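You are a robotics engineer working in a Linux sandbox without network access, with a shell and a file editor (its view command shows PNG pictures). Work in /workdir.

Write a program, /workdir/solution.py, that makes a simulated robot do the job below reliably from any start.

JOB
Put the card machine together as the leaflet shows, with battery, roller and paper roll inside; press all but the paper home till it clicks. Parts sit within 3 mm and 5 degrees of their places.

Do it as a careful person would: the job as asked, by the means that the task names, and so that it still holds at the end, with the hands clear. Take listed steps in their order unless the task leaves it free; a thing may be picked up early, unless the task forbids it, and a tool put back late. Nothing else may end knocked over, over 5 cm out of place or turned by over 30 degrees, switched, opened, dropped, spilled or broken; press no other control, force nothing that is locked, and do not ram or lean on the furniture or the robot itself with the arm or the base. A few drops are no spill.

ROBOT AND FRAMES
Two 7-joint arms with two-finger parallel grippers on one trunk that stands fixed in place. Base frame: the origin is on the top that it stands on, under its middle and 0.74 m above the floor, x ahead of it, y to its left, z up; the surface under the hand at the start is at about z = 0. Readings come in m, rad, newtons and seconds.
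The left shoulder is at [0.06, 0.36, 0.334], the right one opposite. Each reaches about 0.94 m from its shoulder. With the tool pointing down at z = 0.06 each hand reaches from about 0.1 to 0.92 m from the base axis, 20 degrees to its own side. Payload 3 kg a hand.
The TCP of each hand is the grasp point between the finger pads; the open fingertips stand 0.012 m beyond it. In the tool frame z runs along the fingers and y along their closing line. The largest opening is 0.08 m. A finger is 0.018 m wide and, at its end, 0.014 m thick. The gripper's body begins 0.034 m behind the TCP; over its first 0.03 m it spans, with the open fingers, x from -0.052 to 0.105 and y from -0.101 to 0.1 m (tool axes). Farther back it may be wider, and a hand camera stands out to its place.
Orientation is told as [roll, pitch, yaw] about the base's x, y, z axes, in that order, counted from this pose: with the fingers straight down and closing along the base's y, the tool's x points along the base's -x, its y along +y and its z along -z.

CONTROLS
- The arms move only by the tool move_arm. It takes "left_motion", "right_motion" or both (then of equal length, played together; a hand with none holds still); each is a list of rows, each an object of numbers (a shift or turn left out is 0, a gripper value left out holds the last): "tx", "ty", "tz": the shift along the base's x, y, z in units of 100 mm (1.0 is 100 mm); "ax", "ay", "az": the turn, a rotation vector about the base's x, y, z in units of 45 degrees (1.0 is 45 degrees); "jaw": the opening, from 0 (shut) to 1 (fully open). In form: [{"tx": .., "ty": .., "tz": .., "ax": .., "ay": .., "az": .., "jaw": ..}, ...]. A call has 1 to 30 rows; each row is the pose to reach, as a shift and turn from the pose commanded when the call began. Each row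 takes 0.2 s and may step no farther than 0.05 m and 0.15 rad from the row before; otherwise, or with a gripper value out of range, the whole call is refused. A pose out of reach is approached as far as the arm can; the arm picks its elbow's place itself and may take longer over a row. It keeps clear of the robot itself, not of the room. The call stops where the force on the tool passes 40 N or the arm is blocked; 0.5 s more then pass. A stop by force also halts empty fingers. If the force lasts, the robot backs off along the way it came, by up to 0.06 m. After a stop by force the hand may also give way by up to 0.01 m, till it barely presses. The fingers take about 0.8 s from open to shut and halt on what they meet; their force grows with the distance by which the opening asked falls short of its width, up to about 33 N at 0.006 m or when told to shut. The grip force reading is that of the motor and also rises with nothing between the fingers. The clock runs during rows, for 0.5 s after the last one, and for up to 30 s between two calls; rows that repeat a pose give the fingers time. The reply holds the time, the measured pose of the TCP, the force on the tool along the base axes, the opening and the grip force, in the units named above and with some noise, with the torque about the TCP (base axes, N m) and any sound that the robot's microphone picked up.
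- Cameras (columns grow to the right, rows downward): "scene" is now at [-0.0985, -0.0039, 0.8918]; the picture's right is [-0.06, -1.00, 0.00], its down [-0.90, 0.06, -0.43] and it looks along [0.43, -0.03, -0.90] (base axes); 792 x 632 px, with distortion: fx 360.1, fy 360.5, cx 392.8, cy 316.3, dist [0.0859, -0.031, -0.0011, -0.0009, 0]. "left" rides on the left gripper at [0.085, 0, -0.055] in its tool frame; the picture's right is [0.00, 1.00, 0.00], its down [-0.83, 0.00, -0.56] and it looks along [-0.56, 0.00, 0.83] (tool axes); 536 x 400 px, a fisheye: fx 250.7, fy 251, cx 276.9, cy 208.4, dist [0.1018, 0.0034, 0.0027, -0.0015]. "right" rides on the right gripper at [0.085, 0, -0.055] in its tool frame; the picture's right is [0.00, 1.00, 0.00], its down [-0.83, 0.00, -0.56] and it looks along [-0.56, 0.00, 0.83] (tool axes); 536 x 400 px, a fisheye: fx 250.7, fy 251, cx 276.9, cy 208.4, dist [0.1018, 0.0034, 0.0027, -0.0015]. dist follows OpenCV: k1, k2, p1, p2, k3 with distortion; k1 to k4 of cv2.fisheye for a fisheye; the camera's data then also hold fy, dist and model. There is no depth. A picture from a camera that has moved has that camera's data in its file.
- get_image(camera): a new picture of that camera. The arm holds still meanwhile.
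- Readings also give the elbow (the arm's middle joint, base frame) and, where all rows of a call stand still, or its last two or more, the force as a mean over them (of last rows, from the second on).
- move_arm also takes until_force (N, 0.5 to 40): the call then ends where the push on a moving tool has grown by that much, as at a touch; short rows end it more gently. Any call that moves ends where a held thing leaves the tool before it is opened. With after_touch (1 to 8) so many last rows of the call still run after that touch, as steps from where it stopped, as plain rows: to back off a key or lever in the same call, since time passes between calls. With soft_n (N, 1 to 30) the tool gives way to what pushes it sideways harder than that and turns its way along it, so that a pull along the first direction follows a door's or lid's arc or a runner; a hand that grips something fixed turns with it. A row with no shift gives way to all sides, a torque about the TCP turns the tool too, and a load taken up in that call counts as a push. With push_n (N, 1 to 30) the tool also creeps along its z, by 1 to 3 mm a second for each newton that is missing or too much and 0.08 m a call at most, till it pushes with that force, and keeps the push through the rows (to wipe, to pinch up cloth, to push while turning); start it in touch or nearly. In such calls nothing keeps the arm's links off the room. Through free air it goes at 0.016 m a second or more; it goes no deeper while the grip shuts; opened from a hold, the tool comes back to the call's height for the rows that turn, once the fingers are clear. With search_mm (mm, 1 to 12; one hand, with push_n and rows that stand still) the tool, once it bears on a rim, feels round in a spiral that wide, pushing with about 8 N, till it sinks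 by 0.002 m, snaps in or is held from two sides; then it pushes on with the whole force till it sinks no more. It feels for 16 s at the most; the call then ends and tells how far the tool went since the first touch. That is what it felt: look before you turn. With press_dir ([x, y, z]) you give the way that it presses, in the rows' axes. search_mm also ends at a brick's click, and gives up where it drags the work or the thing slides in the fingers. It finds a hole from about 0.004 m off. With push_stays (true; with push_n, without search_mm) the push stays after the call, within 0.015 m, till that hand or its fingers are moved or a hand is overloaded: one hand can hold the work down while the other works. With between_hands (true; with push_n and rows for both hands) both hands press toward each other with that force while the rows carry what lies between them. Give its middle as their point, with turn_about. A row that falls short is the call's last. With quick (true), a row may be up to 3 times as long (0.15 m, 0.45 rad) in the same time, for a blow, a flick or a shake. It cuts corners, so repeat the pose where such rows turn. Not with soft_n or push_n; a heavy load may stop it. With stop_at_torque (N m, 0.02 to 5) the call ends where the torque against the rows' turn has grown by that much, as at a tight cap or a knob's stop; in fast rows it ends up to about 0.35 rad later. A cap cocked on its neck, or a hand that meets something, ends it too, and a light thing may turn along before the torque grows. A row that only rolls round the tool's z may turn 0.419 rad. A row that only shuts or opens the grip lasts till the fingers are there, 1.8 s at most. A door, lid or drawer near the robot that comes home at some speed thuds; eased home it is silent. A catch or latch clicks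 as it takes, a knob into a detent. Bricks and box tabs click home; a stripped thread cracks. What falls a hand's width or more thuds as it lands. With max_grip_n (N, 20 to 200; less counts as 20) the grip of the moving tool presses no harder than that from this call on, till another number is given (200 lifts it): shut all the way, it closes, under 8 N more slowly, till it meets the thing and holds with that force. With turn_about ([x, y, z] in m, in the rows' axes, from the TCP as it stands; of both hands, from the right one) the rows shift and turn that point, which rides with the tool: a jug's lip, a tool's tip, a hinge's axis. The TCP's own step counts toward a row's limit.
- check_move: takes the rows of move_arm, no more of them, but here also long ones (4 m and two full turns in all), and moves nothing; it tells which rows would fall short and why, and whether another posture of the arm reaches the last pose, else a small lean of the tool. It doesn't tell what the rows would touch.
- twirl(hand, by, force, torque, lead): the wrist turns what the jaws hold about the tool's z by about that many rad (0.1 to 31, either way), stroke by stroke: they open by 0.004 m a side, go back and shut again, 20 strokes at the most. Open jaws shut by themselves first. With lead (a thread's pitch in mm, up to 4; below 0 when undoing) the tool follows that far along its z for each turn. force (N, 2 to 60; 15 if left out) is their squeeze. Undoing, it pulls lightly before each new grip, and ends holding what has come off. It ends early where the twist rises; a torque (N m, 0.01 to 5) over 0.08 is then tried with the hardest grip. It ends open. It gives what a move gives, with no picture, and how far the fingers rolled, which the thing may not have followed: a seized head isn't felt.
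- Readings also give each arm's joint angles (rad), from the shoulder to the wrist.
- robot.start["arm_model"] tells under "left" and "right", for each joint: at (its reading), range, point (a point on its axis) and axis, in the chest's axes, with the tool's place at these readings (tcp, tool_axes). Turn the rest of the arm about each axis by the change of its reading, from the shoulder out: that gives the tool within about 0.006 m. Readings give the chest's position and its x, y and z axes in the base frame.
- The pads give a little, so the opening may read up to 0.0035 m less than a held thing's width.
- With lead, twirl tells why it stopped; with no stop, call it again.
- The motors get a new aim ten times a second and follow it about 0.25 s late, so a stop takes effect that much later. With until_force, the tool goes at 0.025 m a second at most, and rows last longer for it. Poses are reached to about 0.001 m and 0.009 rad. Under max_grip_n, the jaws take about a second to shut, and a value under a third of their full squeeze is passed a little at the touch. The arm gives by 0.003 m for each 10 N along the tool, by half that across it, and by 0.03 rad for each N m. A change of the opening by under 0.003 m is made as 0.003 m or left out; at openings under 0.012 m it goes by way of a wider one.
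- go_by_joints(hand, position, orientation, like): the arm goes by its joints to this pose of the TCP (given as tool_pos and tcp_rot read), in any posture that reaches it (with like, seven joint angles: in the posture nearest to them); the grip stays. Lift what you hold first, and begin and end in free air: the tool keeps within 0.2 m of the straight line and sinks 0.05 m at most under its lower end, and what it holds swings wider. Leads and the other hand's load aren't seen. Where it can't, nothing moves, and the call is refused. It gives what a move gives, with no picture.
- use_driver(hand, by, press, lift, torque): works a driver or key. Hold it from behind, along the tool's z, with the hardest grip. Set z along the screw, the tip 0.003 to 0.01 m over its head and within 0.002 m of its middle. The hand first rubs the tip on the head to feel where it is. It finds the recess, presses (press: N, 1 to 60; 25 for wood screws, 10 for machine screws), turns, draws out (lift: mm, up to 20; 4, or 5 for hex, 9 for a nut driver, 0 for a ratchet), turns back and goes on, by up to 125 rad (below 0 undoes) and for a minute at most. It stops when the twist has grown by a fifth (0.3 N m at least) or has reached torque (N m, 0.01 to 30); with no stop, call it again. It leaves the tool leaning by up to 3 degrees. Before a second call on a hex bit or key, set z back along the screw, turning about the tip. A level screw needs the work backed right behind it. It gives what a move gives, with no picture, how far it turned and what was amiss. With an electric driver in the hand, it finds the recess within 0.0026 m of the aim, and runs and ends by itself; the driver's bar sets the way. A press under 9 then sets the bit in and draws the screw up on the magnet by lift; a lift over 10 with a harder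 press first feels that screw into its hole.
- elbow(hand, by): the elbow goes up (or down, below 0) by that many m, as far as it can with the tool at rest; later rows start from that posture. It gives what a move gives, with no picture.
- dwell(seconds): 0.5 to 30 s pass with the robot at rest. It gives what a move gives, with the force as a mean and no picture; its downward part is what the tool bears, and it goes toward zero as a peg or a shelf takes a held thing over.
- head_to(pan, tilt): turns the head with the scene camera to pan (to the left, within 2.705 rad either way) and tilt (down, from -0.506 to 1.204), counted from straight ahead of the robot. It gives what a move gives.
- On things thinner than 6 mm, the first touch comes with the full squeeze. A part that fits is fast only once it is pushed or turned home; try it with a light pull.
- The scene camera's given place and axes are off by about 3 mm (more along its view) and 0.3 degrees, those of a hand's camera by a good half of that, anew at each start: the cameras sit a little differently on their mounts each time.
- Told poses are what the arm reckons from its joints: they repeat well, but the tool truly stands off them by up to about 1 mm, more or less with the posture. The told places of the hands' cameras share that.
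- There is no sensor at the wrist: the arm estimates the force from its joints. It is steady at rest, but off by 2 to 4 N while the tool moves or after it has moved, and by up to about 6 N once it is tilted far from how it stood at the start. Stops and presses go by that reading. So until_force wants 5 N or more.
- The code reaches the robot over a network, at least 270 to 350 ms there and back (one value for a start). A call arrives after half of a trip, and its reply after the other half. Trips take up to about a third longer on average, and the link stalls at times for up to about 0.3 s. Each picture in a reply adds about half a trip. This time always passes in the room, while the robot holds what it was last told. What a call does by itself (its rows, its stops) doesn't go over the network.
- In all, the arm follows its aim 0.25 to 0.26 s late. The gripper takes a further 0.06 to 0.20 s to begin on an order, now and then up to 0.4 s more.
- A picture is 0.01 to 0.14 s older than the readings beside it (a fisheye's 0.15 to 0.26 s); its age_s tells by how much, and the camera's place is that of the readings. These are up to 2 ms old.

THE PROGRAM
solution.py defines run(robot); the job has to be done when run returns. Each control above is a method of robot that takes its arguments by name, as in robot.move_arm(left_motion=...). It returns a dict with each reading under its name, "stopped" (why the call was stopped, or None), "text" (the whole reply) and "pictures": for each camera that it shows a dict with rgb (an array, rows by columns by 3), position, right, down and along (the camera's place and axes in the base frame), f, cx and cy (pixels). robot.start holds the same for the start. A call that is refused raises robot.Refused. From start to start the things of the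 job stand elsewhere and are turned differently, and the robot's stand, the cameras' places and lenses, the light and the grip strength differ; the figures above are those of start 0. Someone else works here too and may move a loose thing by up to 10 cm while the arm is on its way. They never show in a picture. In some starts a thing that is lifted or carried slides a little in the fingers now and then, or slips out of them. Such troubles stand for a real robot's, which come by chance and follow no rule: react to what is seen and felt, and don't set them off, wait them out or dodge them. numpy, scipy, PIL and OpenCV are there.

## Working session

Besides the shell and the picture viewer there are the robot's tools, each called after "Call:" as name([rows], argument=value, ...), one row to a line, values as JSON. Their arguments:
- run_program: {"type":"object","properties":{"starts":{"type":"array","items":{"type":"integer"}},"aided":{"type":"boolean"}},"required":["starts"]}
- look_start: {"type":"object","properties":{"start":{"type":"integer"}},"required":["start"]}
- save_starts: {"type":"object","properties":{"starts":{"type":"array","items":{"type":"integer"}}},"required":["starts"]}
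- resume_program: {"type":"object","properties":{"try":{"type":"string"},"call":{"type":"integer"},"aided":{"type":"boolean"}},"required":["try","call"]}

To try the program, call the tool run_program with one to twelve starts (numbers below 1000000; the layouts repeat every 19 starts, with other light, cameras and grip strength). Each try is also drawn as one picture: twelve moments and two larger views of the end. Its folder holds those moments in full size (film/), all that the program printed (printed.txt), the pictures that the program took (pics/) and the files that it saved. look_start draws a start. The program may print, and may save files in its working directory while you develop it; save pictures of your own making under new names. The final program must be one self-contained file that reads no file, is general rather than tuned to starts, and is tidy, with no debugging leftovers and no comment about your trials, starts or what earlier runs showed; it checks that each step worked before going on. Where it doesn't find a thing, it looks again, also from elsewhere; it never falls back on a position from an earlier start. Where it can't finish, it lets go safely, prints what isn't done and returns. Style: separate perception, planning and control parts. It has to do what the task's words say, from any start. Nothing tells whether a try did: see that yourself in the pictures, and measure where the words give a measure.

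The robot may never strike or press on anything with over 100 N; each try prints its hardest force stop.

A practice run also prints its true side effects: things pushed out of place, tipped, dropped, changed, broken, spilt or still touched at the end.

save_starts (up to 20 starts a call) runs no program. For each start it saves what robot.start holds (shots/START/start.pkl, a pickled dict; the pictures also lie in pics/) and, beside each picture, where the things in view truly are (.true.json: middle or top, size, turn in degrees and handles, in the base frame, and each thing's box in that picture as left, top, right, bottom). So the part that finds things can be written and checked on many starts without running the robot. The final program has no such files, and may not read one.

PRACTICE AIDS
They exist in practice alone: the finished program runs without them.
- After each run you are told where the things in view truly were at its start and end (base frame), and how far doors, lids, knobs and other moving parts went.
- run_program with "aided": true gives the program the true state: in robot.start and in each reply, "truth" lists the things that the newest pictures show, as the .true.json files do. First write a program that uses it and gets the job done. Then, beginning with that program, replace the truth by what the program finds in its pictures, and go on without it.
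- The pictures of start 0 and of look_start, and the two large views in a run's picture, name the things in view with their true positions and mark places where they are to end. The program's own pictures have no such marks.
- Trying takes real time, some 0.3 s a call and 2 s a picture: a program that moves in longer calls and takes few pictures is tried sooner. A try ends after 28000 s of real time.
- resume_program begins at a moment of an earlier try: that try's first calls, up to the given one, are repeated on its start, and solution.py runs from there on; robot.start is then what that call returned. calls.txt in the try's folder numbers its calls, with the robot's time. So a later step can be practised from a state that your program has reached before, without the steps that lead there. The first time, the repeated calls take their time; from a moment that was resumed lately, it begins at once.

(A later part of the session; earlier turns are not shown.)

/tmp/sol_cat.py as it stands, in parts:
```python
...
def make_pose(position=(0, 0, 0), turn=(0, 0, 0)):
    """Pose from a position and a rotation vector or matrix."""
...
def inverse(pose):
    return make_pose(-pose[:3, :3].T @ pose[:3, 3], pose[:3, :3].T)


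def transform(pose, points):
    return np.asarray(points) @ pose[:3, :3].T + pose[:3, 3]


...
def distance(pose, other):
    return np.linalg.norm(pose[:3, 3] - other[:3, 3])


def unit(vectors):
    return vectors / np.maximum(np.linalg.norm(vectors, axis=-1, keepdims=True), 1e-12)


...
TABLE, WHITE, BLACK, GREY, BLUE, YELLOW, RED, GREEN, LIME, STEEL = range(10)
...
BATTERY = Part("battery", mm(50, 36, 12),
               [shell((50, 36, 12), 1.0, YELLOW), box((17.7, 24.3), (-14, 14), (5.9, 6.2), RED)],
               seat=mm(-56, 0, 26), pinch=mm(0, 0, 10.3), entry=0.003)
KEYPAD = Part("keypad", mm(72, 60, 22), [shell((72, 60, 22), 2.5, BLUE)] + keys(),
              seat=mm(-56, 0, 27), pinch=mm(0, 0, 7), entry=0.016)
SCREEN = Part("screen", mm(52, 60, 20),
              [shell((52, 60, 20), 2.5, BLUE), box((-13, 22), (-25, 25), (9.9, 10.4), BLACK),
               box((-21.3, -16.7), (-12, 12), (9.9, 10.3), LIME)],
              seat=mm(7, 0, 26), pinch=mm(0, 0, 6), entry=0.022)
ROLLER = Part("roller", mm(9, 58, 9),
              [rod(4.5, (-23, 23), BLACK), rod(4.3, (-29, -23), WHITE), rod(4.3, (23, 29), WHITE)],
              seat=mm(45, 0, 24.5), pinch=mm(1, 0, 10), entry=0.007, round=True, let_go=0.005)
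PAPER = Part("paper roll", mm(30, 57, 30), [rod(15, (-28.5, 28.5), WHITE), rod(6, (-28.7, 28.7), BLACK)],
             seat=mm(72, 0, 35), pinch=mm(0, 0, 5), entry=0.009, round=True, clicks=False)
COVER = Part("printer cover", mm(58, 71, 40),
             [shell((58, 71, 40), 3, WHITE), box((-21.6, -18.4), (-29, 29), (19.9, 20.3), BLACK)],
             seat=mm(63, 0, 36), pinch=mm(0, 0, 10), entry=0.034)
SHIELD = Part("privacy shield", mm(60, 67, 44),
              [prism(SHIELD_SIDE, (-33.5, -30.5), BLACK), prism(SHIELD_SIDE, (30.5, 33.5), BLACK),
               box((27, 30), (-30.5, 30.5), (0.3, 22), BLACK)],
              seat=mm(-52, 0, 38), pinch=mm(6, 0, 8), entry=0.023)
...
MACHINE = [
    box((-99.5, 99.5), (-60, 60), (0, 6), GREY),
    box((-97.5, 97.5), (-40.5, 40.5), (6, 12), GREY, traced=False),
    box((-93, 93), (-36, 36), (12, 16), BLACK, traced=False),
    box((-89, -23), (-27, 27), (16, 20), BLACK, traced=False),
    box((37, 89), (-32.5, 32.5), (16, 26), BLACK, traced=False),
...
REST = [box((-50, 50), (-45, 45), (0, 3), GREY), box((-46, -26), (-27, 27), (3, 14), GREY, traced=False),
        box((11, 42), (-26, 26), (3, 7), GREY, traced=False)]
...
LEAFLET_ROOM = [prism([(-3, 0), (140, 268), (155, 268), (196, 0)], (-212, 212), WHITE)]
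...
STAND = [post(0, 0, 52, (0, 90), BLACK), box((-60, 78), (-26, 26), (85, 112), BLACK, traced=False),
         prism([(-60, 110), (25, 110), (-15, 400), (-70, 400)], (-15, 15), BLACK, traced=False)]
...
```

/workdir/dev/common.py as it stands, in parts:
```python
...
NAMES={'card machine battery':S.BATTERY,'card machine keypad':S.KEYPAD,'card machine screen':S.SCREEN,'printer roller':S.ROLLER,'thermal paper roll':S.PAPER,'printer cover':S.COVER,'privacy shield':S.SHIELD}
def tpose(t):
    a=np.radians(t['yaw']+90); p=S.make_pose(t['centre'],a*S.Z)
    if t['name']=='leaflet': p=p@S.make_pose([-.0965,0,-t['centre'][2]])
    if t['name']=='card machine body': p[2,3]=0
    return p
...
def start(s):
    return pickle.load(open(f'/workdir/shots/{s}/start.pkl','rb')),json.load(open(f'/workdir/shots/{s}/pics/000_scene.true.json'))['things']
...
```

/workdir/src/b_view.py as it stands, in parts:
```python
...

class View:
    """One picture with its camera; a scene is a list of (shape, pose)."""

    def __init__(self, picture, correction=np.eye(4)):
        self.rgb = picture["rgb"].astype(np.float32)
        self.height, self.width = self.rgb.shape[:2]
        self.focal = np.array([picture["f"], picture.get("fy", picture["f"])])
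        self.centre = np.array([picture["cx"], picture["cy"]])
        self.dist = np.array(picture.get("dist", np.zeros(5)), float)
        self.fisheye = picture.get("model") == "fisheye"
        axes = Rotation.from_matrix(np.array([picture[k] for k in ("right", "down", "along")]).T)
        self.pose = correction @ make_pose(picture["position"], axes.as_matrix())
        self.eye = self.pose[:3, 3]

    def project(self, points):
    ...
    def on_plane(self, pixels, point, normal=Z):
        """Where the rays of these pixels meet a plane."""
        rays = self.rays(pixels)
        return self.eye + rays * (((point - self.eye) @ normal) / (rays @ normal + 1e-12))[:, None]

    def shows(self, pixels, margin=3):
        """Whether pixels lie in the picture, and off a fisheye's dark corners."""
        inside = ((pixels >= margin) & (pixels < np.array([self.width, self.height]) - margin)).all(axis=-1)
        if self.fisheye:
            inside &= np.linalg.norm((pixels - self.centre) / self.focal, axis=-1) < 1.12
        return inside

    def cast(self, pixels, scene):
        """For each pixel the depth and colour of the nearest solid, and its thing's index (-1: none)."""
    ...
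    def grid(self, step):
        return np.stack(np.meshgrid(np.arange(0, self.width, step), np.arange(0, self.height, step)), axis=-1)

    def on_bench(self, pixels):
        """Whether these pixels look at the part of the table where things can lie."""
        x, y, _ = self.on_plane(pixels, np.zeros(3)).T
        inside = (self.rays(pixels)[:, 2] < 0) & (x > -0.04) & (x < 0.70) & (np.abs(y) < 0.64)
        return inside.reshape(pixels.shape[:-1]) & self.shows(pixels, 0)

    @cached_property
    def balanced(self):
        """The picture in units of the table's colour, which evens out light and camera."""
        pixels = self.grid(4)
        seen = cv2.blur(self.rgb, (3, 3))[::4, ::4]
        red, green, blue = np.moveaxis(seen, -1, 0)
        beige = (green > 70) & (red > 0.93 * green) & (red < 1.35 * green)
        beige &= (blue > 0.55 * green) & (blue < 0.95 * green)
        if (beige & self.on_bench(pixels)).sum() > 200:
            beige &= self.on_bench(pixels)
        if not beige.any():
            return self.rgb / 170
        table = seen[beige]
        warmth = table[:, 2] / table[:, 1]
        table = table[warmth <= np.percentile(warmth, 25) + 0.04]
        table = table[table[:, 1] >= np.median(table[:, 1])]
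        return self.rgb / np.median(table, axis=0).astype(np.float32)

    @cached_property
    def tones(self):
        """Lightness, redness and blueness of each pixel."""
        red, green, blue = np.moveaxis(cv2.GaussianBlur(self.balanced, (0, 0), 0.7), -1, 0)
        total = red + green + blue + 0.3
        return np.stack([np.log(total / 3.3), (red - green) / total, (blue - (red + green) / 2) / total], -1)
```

```bash
cd /workdir; python3 - <<'EOF'
s=open('src/b_view.py').read()
s=s.replace('''class View:
    """One picture with its camera; a scene is a list of (shape, pose)."""

    def __init__(self, picture, correction=np.eye(4)):''','''# For each colour the mean and spread of lightness, redness and blueness, relative to the table.
TONES = {
    TABLE: ((-0.12, 0.000, -0.001), (0.20, 0.006, 0.009)),
    WHITE: ((-0.08, -0.008, 0.034), (0.27, 0.007, 0.013)),
    BLACK: ((-1.35, -0.004, 0.020), (0.33, 0.015, 0.030)),
    GREY: ((-0.58, -0.018, 0.058), (0.21, 0.008, 0.015)),
    BLUE: ((-0.80, -0.072, 0.235), (0.32, 0.024, 0.055)),
    YELLOW: ((-0.45, 0.055, -0.270), (0.30, 0.020, 0.065)),
    RED: ((-0.68, 0.300, -0.160), (0.27, 0.090, 0.075)),
    GREEN: ((-0.75, -0.160, 0.008), (0.35, 0.055, 0.028)),
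    LIME: ((-0.30, -0.070, -0.220), (0.27, 0.020, 0.065)),
    STEEL: ((-0.15, -0.015, 0.050), (0.30, 0.008, 0.016)),
}
STRONG = 3.0        # the most that one pixel can count for or against a colour


def told_pose(picture):
    axes = np.array([picture[name] for name in ("right", "down", "along")]).T
    return make_pose(picture["position"], Rotation.from_matrix(axes).as_matrix())


def grow(mask, pixels):
    return cv2.dilate(mask.astype(np.uint8), np.ones((2 * pixels + 1,) * 2, np.uint8)) > 0


class View:
    """One picture with its camera.  A scene is a list of (shape, pose)."""

    def __init__(self, picture, pose=None):''')
s=s.replace('''        axes = Rotation.from_matrix(np.array([picture[k] for k in ("right", "down", "along")]).T)
        self.pose = correction @ make_pose(picture["position"], axes.as_matrix())
''','''        self.pose = told_pose(picture) if pose is None else pose
''')
s+='''
    @cached_property
    def likeness(self):
        """How well each pixel suits each colour, as a logarithm; one layer a colour."""
        layers = [-4 * np.log1p((((self.tones - mean) / spread) ** 2).sum(axis=-1) / 5)
                  for mean, spread in TONES.values()]
        return np.array(layers, np.float32)

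    @cached_property
    def membership(self):
        return np.exp(0.7 * (self.likeness - self.likeness.max(axis=0)))

    def pixel_size(self, point):
        return np.linalg.norm(point - self.eye, axis=-1) / self.focal[0]


@dataclass
class Match:
    pose: np.ndarray
    score: float            # evidence summed over the shape, as an area
    quality: float          # the same, as a share of what its visible side could give


class Finder:
    """Coarse search: slides drawings of a shape over what the known things leave unexplained."""

    def __init__(self, view, hiding, ground, step):
        self.view, self.step = view, step
        self.pixels = view.grid(step)
        self.likeness = view.likeness[:, ::step, ::step]
        self.background = self.likeness[TABLE].copy()
        self.open = view.shows(self.pixels, 0)
        for thing in hiding:
            self.open &= ~grow(self.paint(*thing) != TABLE, 1)
        for thing in ground:
            self.explain(*thing)

    def window(self, shape, pose, margin):
        """Grid corner and pixels of a rectangle round the shape."""
        cells = self.view.project(transform(pose, np.vstack([solid.corners for solid in shape]))) / self.step
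        limit = np.array(self.open.shape[::-1])
        margin += np.ptp(cells, axis=0).max() / 12
        low = np.clip(cells.min(axis=0) - margin, -40, limit).astype(int)
        high = np.clip(cells.max(axis=0) + margin + 1, low + 1, limit + 40).astype(int)
        return low, self.step * np.stack(np.meshgrid(*map(np.arange, low, high)), axis=-1)

    def draw(self, shape, pose):
        corner, pixels = self.window(shape, pose, 4)
        return corner, self.view.cast(pixels, [(shape, pose)])[1].reshape(pixels.shape[:2])

    def paint(self, shape, pose):
        corner, colours = self.draw(shape, pose)
        return cut(colours.astype(np.uint8), -corner, self.open.shape)

    def explain(self, shape, pose):
        """Count this thing as background from now on."""
        colours = self.paint(shape, pose)
        for colour in np.unique(colours):
            near = grow(colours == colour, 2)
            self.background[near] = np.maximum(self.background, self.likeness[colour])[near]

    def evidence(self, colour):
        return np.clip(self.likeness[colour] - self.background, -STRONG, STRONG) / STRONG * self.open

    def spots(self, colour, height, least_area, count=4):
        """Places on the bench where patches of this colour lie, the largest first."""
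        mask = (self.evidence(colour) > 0.3) & self.view.on_bench(self.pixels)
        _, _, stats, middles = cv2.connectedComponentsWithStats(mask.astype(np.uint8))
        if len(stats) < 2:
            return []
        places = self.view.on_plane(middles[1:] * self.step, height * Z)
        areas = stats[1:, cv2.CC_STAT_AREA] * (self.step * self.view.pixel_size(places)) ** 2
        return [places[i] for i in np.argsort(-areas)[:count] if areas[i] > least_area]

    def best(self, shape, poses, reach, normal=Z):
        """The best match among the poses, each free to slide by reach in a plane."""
        evidence = {solid.colour: self.evidence(solid.colour) for solid in shape}
        spill = np.maximum(evidence[shape[0].colour], 0)
        best = None
        for pose in poses:
            middle = pose[:3, 3]
            cell = self.step * self.view.pixel_size(middle)
            slide = int(reach / cell) + 1
            corner, colours = self.draw(shape, pose)
            inside = colours != TABLE
            size = np.array(colours.shape) + 2 * slide

            def total(layer, mask):
                return cv2.matchTemplate(cut(layer.astype(np.float32), corner - slide, size),
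                                         mask.astype(np.float32), cv2.TM_CCORR)

            score = sum(total(layer, colours == colour) for colour, layer in evidence.items())
            score -= total(spill, grow(inside, 3) & ~grow(inside, 1))
            _, top, _, at = cv2.minMaxLoc(score)
            if best is None or top * cell ** 2 > best.score:
                offset = np.array(at) - slide
                visible = (cut(self.open.astype(np.uint8), corner + offset, inside.shape) * inside).sum()
                place = self.view.on_plane(self.view.project(middle) + offset * self.step, middle, normal)[0]
                best = Match(make_pose(place, pose[:3, :3]), top * cell ** 2,
                             top / max(visible, 0.4 * inside.sum(), 1))
        return best


def cut(layer, corner, size):
    """A rectangle of a layer, zero where it lies outside."""
    shift = np.array([[1, 0, -corner[0]], [0, 1, -corner[1]]], float)
    return cv2.warpAffine(layer, shift, (int(size[1]), int(size[0])), flags=cv2.INTER_NEAREST)


@dataclass
class Outline:
    """Points on the visible colour borders of a shape."""
    points: np.ndarray
    normals: np.ndarray     # in the picture, pointing outward
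    inner: np.ndarray       # colour inside
    outer: np.ndarray       # colour outside, or -1 where the background shows


def trace(view, shape, pose, scene):
    """The outline of a shape as this view should see it among the things of the scene."""
    points, normals, inner = [], [], []
    for solid in (solid for solid in shape if solid.traced):
        corners = transform(pose, solid.corners)
        sight = unit(corners - view.eye)
        ahead = unit(sight.mean(axis=0))
        across = unit(np.cross(view.pose[:3, 1], ahead))
        flat = sight @ np.array([across, np.cross(ahead, across)]).T / np.maximum(sight @ ahead, 0.02)[:, None]
        ring = cv2.convexHull((1000 * flat).astype(np.float32), returnPoints=False)[:, 0]
        ring = corners[np.append(ring, ring[0])]
        sides = np.diff(ring, axis=0)
        run = np.append(0, np.cumsum(np.linalg.norm(sides, axis=1)))
        spacing = view.pixel_size(ring.mean(axis=0)) * (3 if view.fisheye else 1.5)
        marks = np.arange(spacing / 2, run[-1], spacing)
        index = np.searchsorted(run, marks) - 1
        along = unit(sides[index])
        on_ring = ring[index] + along * (marks - run[index])[:, None]
        tangent = unit(view.project(on_ring + 1e-4 * along) - view.project(on_ring))
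        points.append(on_ring)
        normals.append(tangent[:, ::-1] * [1, -1])
        inner.append(np.full(len(marks), solid.colour))
    points, normals, inner = map(np.concatenate, (points, normals, inner))
    pixels = view.project(points)
    probes = np.stack([pixels - 1.5 * normals, pixels + 0.7 * normals, pixels + 2.5 * normals])
    depth, colour, owner = (values.reshape(3, -1) for values in view.cast(probes, [(shape, pose)] + scene))
    clear = depth[1:].min(axis=0) > np.linalg.norm(points - view.eye, axis=1) - 0.002 - 5 * view.pixel_size(points)
    keep = view.shows(pixels, 5) & clear & (owner[0] == 0) & (colour[0] == inner) & (colour[1:] != inner).all(axis=0)
    return Outline(points[keep], normals[keep], inner[keep], np.where(owner[2] == 0, colour[2], -1)[keep])


def find_borders(view, outline, reach):
    """For each outline point, how many pixels outward its border lies, and how surely."""
    side = 5                                    # half pixels from a border to its two colours
    offsets = np.arange(-2 * reach - side, 2 * reach + side + 1) / 2
    lines = view.project(outline.points)[:, None] + offsets[:, None] * outline.normals[:, None]
    sideways = outline.normals[:, None, ::-1] * [1, -1]
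    profile = sum(cv2.remap(view.balanced, (lines + k * sideways).astype(np.float32), None, cv2.INTER_CUBIC,
                            borderMode=cv2.BORDER_REPLICATE) for k in (-1.2, 0, 1.2)) / 3
    grey = profile.mean(axis=-1, keepdims=True)
    profile = cv2.GaussianBlur(grey + 2.5 * (profile - grey), (9, 1), 1.4)
    slope = np.linalg.norm(np.gradient(profile, axis=1), axis=-1)
    before, here, after = (slope[:, side + k:len(offsets) - side + k] for k in (-1, 0, 1))

    columns, rows = np.moveaxis(np.clip(lines.round(), 0, [view.width - 1, view.height - 1]).astype(int), -1, 0)
    own = view.membership[outline.inner[:, None], rows, columns]
    other = np.where(outline.outer[:, None] >= 0, view.membership[outline.outer[:, None], rows, columns], 1 - own)
    fitting = (own[:, :-2 * side] + 0.03) * (other[:, 2 * side:] + 0.1)
    score = fitting * here / (here + 0.03) * ((here >= before) & (here > after))
    best = (score * np.exp(-0.5 * (offsets[side:-side] / reach) ** 2)).argmax(axis=1)
    before, here, after, score = (values[np.arange(len(best)), best] for values in (before, here, after, score))
    vertex = 0.25 * (after - before) / np.maximum(2 * here - before - after, 1e-6)
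    return offsets[side + best] + np.clip(vertex, -0.25, 0.25), score


def nudged(pose, frame, twist):
    """The pose after a small shift and turn that are given in a frame."""
    return frame @ make_pose(twist[:3], twist[3:]) @ inverse(frame) @ pose


def fit(view, shape, pose, scene, frame, freedom, reaches=(8, 4, 2, 2)):
    """Refine a pose on the borders in a view.

    freedom is how far it may be off along and about the axes of frame.
    Gives the pose and the share of its outline that the picture bears out.
    """
    twist, support = np.zeros(6), 0.0
    stiffness = np.diag(1 / np.array(freedom) ** 2)
    for reach in reaches:
        outline = trace(view, shape, nudged(pose, frame, twist), scene)
        if len(outline.points) < 12:
            return pose, 0.0
        offset, sureness = find_borders(view, outline, reach)
        pixels = view.project(outline.points)
        moved = [view.project(transform(nudged(np.eye(4), frame, 1e-5 * e), outline.points)) for e in np.eye(6)]
        jacobian = ((np.array(moved) - pixels) * outline.normals).sum(axis=-1).T / 1e-5
        step = np.zeros(6)
        for tolerance in np.geomspace(reach, max(0.6, reach / 6), 8):
            weight = sureness / (1 + ((offset - jacobian @ step) / tolerance) ** 2) ** 2
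            weighted = jacobian.T * weight
            step = np.linalg.solve(weighted @ jacobian + stiffness, weighted @ offset - stiffness @ twist)
        twist += step
        support = np.mean((np.abs(offset - jacobian @ step) < 1.0) & (sureness > 0.04))
    return nudged(pose, frame, twist), support


'''
open('src/b_view.py','w').write(s)
EOF
cat > dev/t_scene.py <<'EOF'
from common import *
import time
from sol import *
def turned(places,yaws): return [make_pose(p,a*Z) for p in places for a in yaws]
def yaw(p): return np.degrees(np.arctan2(p[1,0],p[0,0]))
for s in range(19):
    t0=time.time()
    st,T=start(s); v=View(st['pictures']['scene']); TT={t['name']:tpose(t) for t in T}
    f=Finder(v,[(STAND,np.eye(4)),(LEAFLET_ROOM,TT['leaflet'])],[],1)
    m=f.best(MACHINE,turned([p*[1,1,0] for p in f.spots(GREEN,0.02,3e-4,2)],np.radians(np.arange(0,360,10))),0.02)
    p,sup=fit(v,MACHINE,m.pose,[],m.pose,[.01,.01,1e-4,1e-3,1e-3,.1],(4,2,2))
    out=f'{s} M q{m.quality:.2f} s{sup:.2f} {(p[:2,3]*1000).round()} {yaw(p):.1f}'
    f.explain(MACHINE,p)
    r=f.best(REST,turned([q*[1,1,0] for q in f.spots(GREY,0.003,2e-3,2)],[0]),0.03); f.explain(REST,r.pose)
    out+=f' R{r.quality:.2f} {((r.pose-p)[:2,3]*1000).round()}'
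    for part in (COVER,KEYPAD,SCREEN,BATTERY,SHIELD,PAPER,ROLLER):
        sp=f.spots(part.shape[0].colour,part.size[2]/2,5e-5)
        m=f.best(part.shape,turned(sp,np.radians(np.arange(0,180 if part.round else 360,15))),0.03)
        tp=[TT[k] for k in TT if NAMES.get(k) is part][0]
        if m is None: out+=' | NONE'; continue
        p,sup=fit(v,part.shape,m.pose,[(STAND,np.eye(4))],m.pose,[.01,.01,1e-4,1e-3,1e-3,.15],(2,2))
        f.explain(part.shape,p)
        per=180 if part.round else 360
        out+=f' | {part.name.split()[-1][:3]} q{m.quality:.2f} s{sup:.2f} {distance(p,tp)*1000:.0f} {(yaw(p)-yaw(tp)+per/2)%per-per/2:.0f}'
    print(out,f'{time.time()-t0:.1f}s')
EOF
python3 dev/t_scene.py
```

```text
0 M q0.93 s0.84 [321. -46.] 0.1 R0.92 [  -1. -135.] | cov q0.87 s0.39 628 -156 | key q0.84 s0.22 480 -114 | scr q0.85 s0.06 576 -32 | bat q0.75 s0.78 794 41 | shi q0.41 s0.27 785 -3 | rol q0.75 s0.42 180 21 | rol q0.12 s0.32 171 56 5.0s
1 M q0.89 s0.82 [319.  50.] -0.1 R0.90 [  -2. -134.] | cov q0.92 s0.21 438 111 | key q0.80 s0.06 849 72 | scr q0.99 s0.93 2 -1 | bat q0.73 s0.67 677 149 | shi q0.33 s0.31 516 82 | rol q0.72 s0.41 290 57 | rol q0.27 s0.63 360 -25 4.4s
2 M q0.88 s0.85 [324. 100.] 0.1 R0.76 [-312.  521.] | cov q0.76 s0.33 848 -101 | key q0.84 s0.06 1068 -130 | scr q0.61 s0.28 857 -134 | bat q0.75 s0.59 872 -143 | shi q0.46 s0.13 471 95 | rol q0.55 s0.42 653 -5 | rol q0.07 s0.00 532 16 6.7s
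3 M q0.74 s0.67 [329. -50.] -180.0 R0.90 [  -2. -136.] | cov q0.70 s0.22 878 -23 | key q0.88 s0.25 430 82 | scr q0.67 s0.31 523 39 | bat q0.55 s0.24 805 168 | shi q0.40 s0.16 1026 -81 | rol q0.78 s0.47 291 -50 | rol q0.14 s0.19 627 -12 6.7s
4 M q0.89 s0.85 [328.  53.] 0.2 R0.86 [  -2. -136.] | cov q0.76 s0.31 562 -100 | key q0.84 s0.15 843 65 | scr q0.79 s0.19 817 1 | bat q0.77 s0.54 993 127 | shi q0.48 s0.26 558 -129 | rol q0.83 s0.81 7 1 | rol q0.41 s0.36 136 28 7.5s
5 M q0.95 s0.84 [274.  51.] 0.3 R0.93 [  -1. -134.] | cov q0.89 s0.10 529 66 | key q0.83 s0.15 904 136 | scr q0.75 s0.17 905 -135 | bat q0.72 s0.60 725 -45 | shi q0.43 s0.15 615 93 | rol q0.70 s0.51 505 45 | rol q0.34 s0.51 727 15 6.3s
6 M q0.94 s0.84 [328.  51.] -0.2 R0.95 [  -2. -135.] | cov q0.76 s0.38 840 -155 | key q0.81 s0.05 980 33 | scr q0.78 s0.13 825 7 | bat q0.78 s0.57 804 -16 | shi q0.42 s0.46 467 -80 | rol q0.82 s0.45 329 37 | rol q0.37 s0.31 412 -66 6.5s
7 M q0.92 s0.79 [317.  54.] -0.1 R0.72 [ 366. -683.] | cov q0.82 s0.39 580 155 | key q0.83 s0.13 929 173 | scr q0.90 s0.57 254 -100 | bat q0.77 s0.58 820 136 | shi q0.41 s0.27 539 -142 | rol q0.50 s0.53 823 79 | rol q0.34 s0.46 205 -4 7.2s
8 M q0.90 s0.79 [273.  98.] -0.1 R0.58 [ 261. -760.] | cov q0.82 s0.32 516 -65 | key q0.82 s0.18 913 -45 | scr q0.83 s0.27 834 126 | bat q0.66 s0.54 828 -73 | shi q0.46 s0.23 480 -22 | rol q0.58 s0.38 646 28 | rol q-0.01 s0.23 217 59 6.3s
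9 M q0.92 s0.80 [321. -53.] -0.1 R0.92 [  -1. -136.] | cov q0.92 s0.13 422 170 | key q0.88 s0.24 518 -93 | scr q0.86 s0.04 567 103 | bat q0.73 s0.74 445 75 | shi q0.40 s0.40 970 73 | rol q0.78 s0.04 277 -39 | rol q0.25 s0.00 138 -22 6.6s
10 M q0.49 s0.20 [559. 577.] -9.1 R0.76 [-233.   48.] | cov q0.66 s0.42 839 -99 | key q0.84 s0.21 796 131 | scr q0.61 s0.00 533 60 | bat q0.68 s0.41 543 -90 | shi q0.43 s0.59 1054 -49 | rol q0.44 s0.55 920 -25 | rol q0.08 s0.29 814 -58 6.5s
11 M q0.91 s0.84 [261.   5.] 0.0 R0.90 [  -2. -133.] | cov q0.91 s0.12 586 161 | key q0.74 s0.82 10 1 | scr q0.76 s0.16 796 20 | bat q0.70 s0.67 671 121 | shi q0.79 s0.98 14 1 | rol q0.81 s0.60 127 -30 | rol q0.33 s0.59 437 40 6.9s
12 M q0.57 s0.18 [654. 573.] 99.4 R0.77 [-324.   51.] | cov q0.72 s0.44 935 38 | key q0.94 s0.58 2 179 | scr q0.99 s0.56 3 -178 | bat q1.00 s0.78 3 1 | shi q0.32 s0.15 923 72 | rol q0.52 s0.50 685 -8 | rol q0.17 s0.19 914 45 5.9s
13 M q0.92 s0.82 [317.  51.] -0.0 R0.93 [  -2. -134.] | cov q0.87 s0.17 434 26 | key q0.81 s0.12 859 -35 | scr q0.78 s0.19 862 80 | bat q0.71 s0.62 747 161 | shi q0.87 s0.99 5 0 | rol q0.88 s0.92 5 2 | rol q0.50 s0.12 313 -33 6.0s
14 M q0.62 s0.17 [538. 573.] 147.5 R0.65 [156.  15.] | cov q0.81 s0.43 947 43 | key q0.83 s0.15 517 -131 | scr q0.59 s0.23 513 75 | bat q0.75 s0.57 667 116 | shi q0.43 s0.55 142 -72 | rol q0.69 s0.48 338 67 | rol q0.35 s0.32 1075 -47 6.5s
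15 M q0.94 s0.85 [325.  51.] -0.1 R0.93 [  -2. -136.] | cov q0.88 s0.07 395 96 | key q0.82 s0.03 879 -34 | scr q0.76 s0.15 865 -72 | bat q0.76 s0.50 578 52 | shi q0.39 s0.27 403 125 | rol q0.71 s0.49 98 49 | rol q0.18 s0.12 373 -11 6.3s
16 M q0.90 s0.85 [271.   4.] 0.4 R0.91 [  -1. -135.] | cov q0.82 s0.43 517 29 | key q0.91 s0.61 4 179 | scr q0.99 s0.93 5 1 | bat q0.99 s0.81 4 -180 | shi q0.44 s1.00 5 0 | rol q0.93 s0.93 4 1 | rol q0.57 s0.13 303 90 5.9s
17 M q0.94 s0.85 [323.  54.] 0.6 R0.93 [  -1. -135.] | cov q0.74 s0.61 508 -170 | key q0.84 s0.10 924 -169 | scr q0.70 s0.23 492 4 | bat q0.81 s0.65 1022 52 | shi q0.47 s0.24 582 -123 | rol q0.65 s0.28 777 -1 | rol q0.18 s0.50 883 -51 6.8s
18 M q0.94 s0.75 [276.  48.] -179.8 R0.95 [  -1. -136.] | cov q0.91 s0.13 626 85 | key q0.80 s0.12 1023 -154 | scr q0.77 s0.21 852 -141 | bat q0.72 s0.47 604 -90 | shi q0.31 s0.26 489 85 | rol q0.77 s0.41 559 4 | rol q0.54 s0.24 343 -43 6.2s
```

```bash
cd /workdir && ls -la . src dev runs && cat src/a_shapes.py
```

```text
.:
total 44
drwxr-xr-x  9 agent agent 4096 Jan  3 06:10 .
drwxr-xr-x 22 root  root  4096 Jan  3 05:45 ..
drwxr-xr-x  2 agent agent 4096 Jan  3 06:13 dev
drwxr-xr-x  2 agent agent 4096 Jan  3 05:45 pics
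drwxr-xr-x  6 agent agent 4096 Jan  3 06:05 runs
drwxr-xr-x 21 agent agent 4096 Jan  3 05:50 shots
-rw-r--r--  1 agent agent 5952 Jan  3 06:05 solution.py
drwxr-xr-x  2 agent agent 4096 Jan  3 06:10 src
drwxr-xr-x  3 agent agent 4096 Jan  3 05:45 start0
drwxr-xr-x  2 agent agent 4096 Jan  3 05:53 v

dev:
total 32
drwxr-xr-x 2 agent agent 4096 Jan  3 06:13 .
drwxr-xr-x 9 agent agent 4096 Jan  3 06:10 ..
-rw-r--r-- 1 agent agent 1852 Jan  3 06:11 colstat.py
-rw-r--r-- 1 agent agent 1490 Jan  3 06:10 common.py
-rw-r--r-- 1 agent agent  176 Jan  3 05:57 m0r.npy
-rw-r--r-- 1 agent agent 1543 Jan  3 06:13 t_scene.py
-rw-r--r-- 1 agent agent 2351 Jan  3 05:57 vw.py
-rw-r--r-- 1 agent agent 2278 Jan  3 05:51 xlib.py

runs:
total 24
drwxr-xr-x 6 agent agent 4096 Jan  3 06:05 .
drwxr-xr-x 9 agent agent 4096 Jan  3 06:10 ..
drwxr-xr-x 4 agent agent 4096 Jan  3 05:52 002_start0
drwxr-xr-x 4 agent agent 4096 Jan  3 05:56 003_start0
drwxr-xr-x 4 agent agent 4096 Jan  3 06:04 004_start0
drwxr-xr-x 4 agent agent 4096 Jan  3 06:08 005_start0

src:
total 40
drwxr-xr-x 2 agent agent  4096 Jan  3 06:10 .
drwxr-xr-x 9 agent agent  4096 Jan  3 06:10 ..
-rw-r--r-- 1 agent agent  9534 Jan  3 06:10 a_shapes.py
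-rw-r--r-- 1 agent agent 16797 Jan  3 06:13 b_view.py
"""Assemble the card machine as its leaflet shows.

The file has five parts: the shapes of the things, perception (fitting those
shapes to pictures), planning (grasps and paths), control (driving one arm)
and the job itself.  Lengths are in metres, except in the tables of shapes,
which are in millimetres.  A pose is a 4 x 4 matrix.
"""
import itertools
from dataclasses import dataclass, field
from functools import cached_property

import cv2
import numpy as np
from scipy.spatial import ConvexHull
from scipy.spatial.transform import Rotation

MM = 0.001
X, Y, Z = np.eye(3)


# ============================================================================
# Shapes
# ============================================================================

def make_pose(position=(0, 0, 0), turn=(0, 0, 0)):
    """Pose from a position and a rotation vector or matrix."""
    pose = np.eye(4)
    turn = np.array(turn, float)
    pose[:3, :3] = turn if turn.ndim == 2 else Rotation.from_rotvec(turn).as_matrix()
    pose[:3, 3] = position
    return pose


def inverse(pose):
    return make_pose(-pose[:3, :3].T @ pose[:3, 3], pose[:3, :3].T)


def transform(pose, points):
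    return np.asarray(points) @ pose[:3, :3].T + pose[:3, 3]


def shifted(pose, shift):
    return make_pose(pose[:3, 3] + shift, pose[:3, :3])


def distance(pose, other):
    return np.linalg.norm(pose[:3, 3] - other[:3, 3])


def unit(vectors):
    return vectors / np.maximum(np.linalg.norm(vectors, axis=-1, keepdims=True), 1e-12)


def wrap(angle):
    return (angle + np.pi) % (2 * np.pi) - np.pi


TABLE, WHITE, BLACK, GREY, BLUE, YELLOW, RED, GREEN, LIME, STEEL = range(10)


class Solid:
    """A convex piece of one colour, given by its corners in millimetres."""

    def __init__(self, corners, colour, traced=True):
        self.corners = np.array(corners, float) * MM
        self.colour = colour
        self.traced = traced          # whether its outline is used for fitting

    @cached_property
    def planes(self):
        return np.unique(ConvexHull(self.corners).equations.round(7), axis=0)

    def gap(self, points):
        """Lower bound of the distance of each point; below zero inside."""
        return (points @ self.planes[:, :3].T + self.planes[:, 3]).max(axis=-1)

    def hit(self, origin, rays):
        """Distance along each unit ray to the solid, infinite for a miss."""
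        depth = np.full(len(rays), np.inf)
        sight = unit(self.corners - origin)
        axis = unit(sight.mean(axis=0))
        cone = (sight @ axis).min()
        near = np.flatnonzero(rays @ axis >= (cone if cone > 0 else -1))
        slope = rays[near] @ self.planes[:, :3].T + 1e-12
        reach = -(self.planes[:, :3] @ origin + self.planes[:, 3]) / slope
        enter = np.where(slope < 0, reach, 0).max(axis=1)
        leave = np.where(slope > 0, reach, np.inf).min(axis=1)
        depth[near] = np.where(enter < leave, enter, np.inf)
        return depth


def box(xs, ys, zs, colour, traced=True):
    return Solid(list(itertools.product(xs, ys, zs)), colour, traced)


def shell(size, radius, colour):
    """A centred box whose upper and upright edges are rounded."""
    a, b, c = np.array(size) / 2 - radius
    quarter = np.linspace(0, np.pi / 2, 4)
    levels = [(radius, -c - radius)] + [(radius * np.cos(e), c + radius * np.sin(e)) for e in quarter]
    return Solid([(i * (a + r * np.cos(t)), j * (b + r * np.sin(t)), z)
                  for r, z in levels for t in quarter for i in (-1, 1) for j in (-1, 1)], colour)


def rod(radius, ys, colour):
    """A cylinder along y."""
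    around = np.linspace(0, 2 * np.pi, 32, endpoint=False)
    return Solid([(radius * np.cos(t), y, radius * np.sin(t)) for t in around for y in ys], colour)


def post(x, y, radius, zs, colour):
    """A rough upright cylinder."""
    around = np.linspace(0, 2 * np.pi, 12, endpoint=False)
    return Solid([(x + radius * np.cos(t), y + radius * np.sin(t), z) for t in around for z in zs],
                 colour, traced=False)


def prism(profile, ys, colour, traced=True):
    """A profile in x and z, drawn out along y."""
    return Solid([(x, y, z) for x, z in profile for y in ys], colour, traced)


@dataclass(frozen=True, eq=False)
class Part:
    """A loose part.  Its frame is at its middle and parallel to the machine's when seated."""
    name: str
    size: np.ndarray
    shape: list
    seat: np.ndarray        # its middle in the machine's frame
    pinch: np.ndarray       # where the TCP belongs, in the part's frame
    entry: float            # height over the seat from which it can touch the machine
    round: bool = False     # a cylinder along y
    clicks: bool = True
    let_go: float = 0.0     # height over the seat at which the fingers must leave it


def mm(*values):
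    return np.array(values, float) * MM


def keys():
    front_row = {-1: GREEN, 0: YELLOW, 1: RED}
    return [box(-25.8 + 11.8 * row + np.array([-4.7, 4.7]), 17.1 * column + np.array([-7.1, 7.1]),
                (10.9, 11.8), front_row[column] if row == 0 else BLACK)
            for row in range(5) for column in (-1, 0, 1)]


SHIELD_SIDE = [(-30, -22), (30, -22), (30, 22), (8, 22), (-30, 2)]

BATTERY = Part("battery", mm(50, 36, 12),
               [shell((50, 36, 12), 1.0, YELLOW), box((17.7, 24.3), (-14, 14), (5.9, 6.2), RED)],
               seat=mm(-56, 0, 26), pinch=mm(0, 0, 10.3), entry=0.003)
KEYPAD = Part("keypad", mm(72, 60, 22), [shell((72, 60, 22), 2.5, BLUE)] + keys(),
              seat=mm(-56, 0, 27), pinch=mm(0, 0, 7), entry=0.016)
SCREEN = Part("screen", mm(52, 60, 20),
              [shell((52, 60, 20), 2.5, BLUE), box((-13, 22), (-25, 25), (9.9, 10.4), BLACK),
               box((-21.3, -16.7), (-12, 12), (9.9, 10.3), LIME)],
              seat=mm(7, 0, 26), pinch=mm(0, 0, 6), entry=0.022)
ROLLER = Part("roller", mm(9, 58, 9),
              [rod(4.5, (-23, 23), BLACK), rod(4.3, (-29, -23), WHITE), rod(4.3, (23, 29), WHITE)],
              seat=mm(45, 0, 24.5), pinch=mm(1, 0, 10), entry=0.007, round=True, let_go=0.005)
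PAPER = Part("paper roll", mm(30, 57, 30), [rod(15, (-28.5, 28.5), WHITE), rod(6, (-28.7, 28.7), BLACK)],
             seat=mm(72, 0, 35), pinch=mm(0, 0, 5), entry=0.009, round=True, clicks=False)
COVER = Part("printer cover", mm(58, 71, 40),
             [shell((58, 71, 40), 3, WHITE), box((-21.6, -18.4), (-29, 29), (19.9, 20.3), BLACK)],
             seat=mm(63, 0, 36), pinch=mm(0, 0, 10), entry=0.034)
SHIELD = Part("privacy shield", mm(60, 67, 44),
              [prism(SHIELD_SIDE, (-33.5, -30.5), BLACK), prism(SHIELD_SIDE, (30.5, 33.5), BLACK),
               box((27, 30), (-30.5, 30.5), (0.3, 22), BLACK)],
              seat=mm(-52, 0, 38), pinch=mm(6, 0, 8), entry=0.023)
PARTS = [BATTERY, KEYPAD, SCREEN, ROLLER, PAPER, COVER, SHIELD]      # in the leaflet's order

# The body in its nest: origin on the table under its middle, x toward the printer.
MACHINE = [
    box((-99.5, 99.5), (-60, 60), (0, 6), GREY),
    box((-97.5, 97.5), (-40.5, 40.5), (6, 12), GREY, traced=False),
    box((-93, 93), (-36, 36), (12, 16), BLACK, traced=False),
    box((-89, -23), (-27, 27), (16, 20), BLACK, traced=False),
    box((37, 89), (-32.5, 32.5), (16, 26), BLACK, traced=False),
    box((-16, 30), (-27, 27), (16, 20), GREEN, traced=False),
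    box((-5, 9), (6, 20), (20, 21), BLACK),
    box((-7.5, 1.5), (-11.5, -2.5), (20, 21), BLACK),
    box((19.5, 24.5), (-16, 16), (20, 21), WHITE),
] + [box((-37.5, -32.5), (y - 2.2, y + 2.2), (20, 20.3), YELLOW) for y in (-7, 0, 7)]

# The fixed rest beside the nest, with room for the saddles on it.
REST = [box((-50, 50), (-45, 45), (0, 3), GREY), box((-46, -26), (-27, 27), (3, 14), GREY, traced=False),
        box((11, 42), (-26, 26), (3, 7), GREY, traced=False)]

# The leaflet leans back: origin under the middle of its lower edge, x away from the reader.
LEAFLET = [prism([(0, 0), (145, 265), (149, 263), (4, 0)], (-210, 210), WHITE)]
LEAFLET_ROOM = [prism([(-3, 0), (140, 268), (155, 268), (196, 0)], (-212, 212), WHITE)]

# The camera mast and the feet of the arms, in the base frame.
STAND = [post(0, 0, 52, (0, 90), BLACK), box((-60, 78), (-26, 26), (85, 112), BLACK, traced=False),
         prism([(-60, 110), (25, 110), (-15, 400), (-70, 400)], (-15, 15), BLACK, traced=False)]
for side in (-360, 360):
    STAND += [post(60, side, 78, (0, 340), WHITE),
              box((-95, 70), (side - 100, side + 100), (0, 60), WHITE, traced=False)]

# One finger with its pad's face at y = 0, and the gripper's body, in the tool frame.
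FINGER = [box((-9, 9), (0, 9.5), (-7, 10), BLACK), box((-9, 9), (9.5, 14.5), (-7, 10), STEEL),
          Solid([(x, y, z) for x in (-10, 10)
                 for y, z in ((8, -7), (14.5, -7), (27, -22), (27, -36), (11, -36))], STEEL, traced=False)]
PALM = [box((-24, 24), (-102, 102), (-100, -36), STEEL, traced=False)]


def gripper(tool, gap):
    """The gripper as a list of (shape, pose)."""
    return [(FINGER, tool @ make_pose(gap / 2 * Y)), (FINGER, tool @ make_pose(-gap / 2 * Y, np.pi * Z)),
            (PALM, tool)]


def tool_pose(stance):
    """Pose of the tool from a stance: x, y, z, roll, pitch, yaw."""
    return make_pose(stance[:3], Rotation.from_euler("xyz", stance[3:]).as_matrix() * [-1, 1, -1])


def stance_of(tool, near_yaw):
    """The stance of a tool pose, its yaw counted on from near_yaw."""
    roll, pitch, yaw = Rotation.from_matrix(tool[:3, :3] * [-1, 1, -1]).as_euler("xyz")
    return np.array([*tool[:3, 3], roll, pitch, near_yaw + wrap(yaw - near_yaw)])
```

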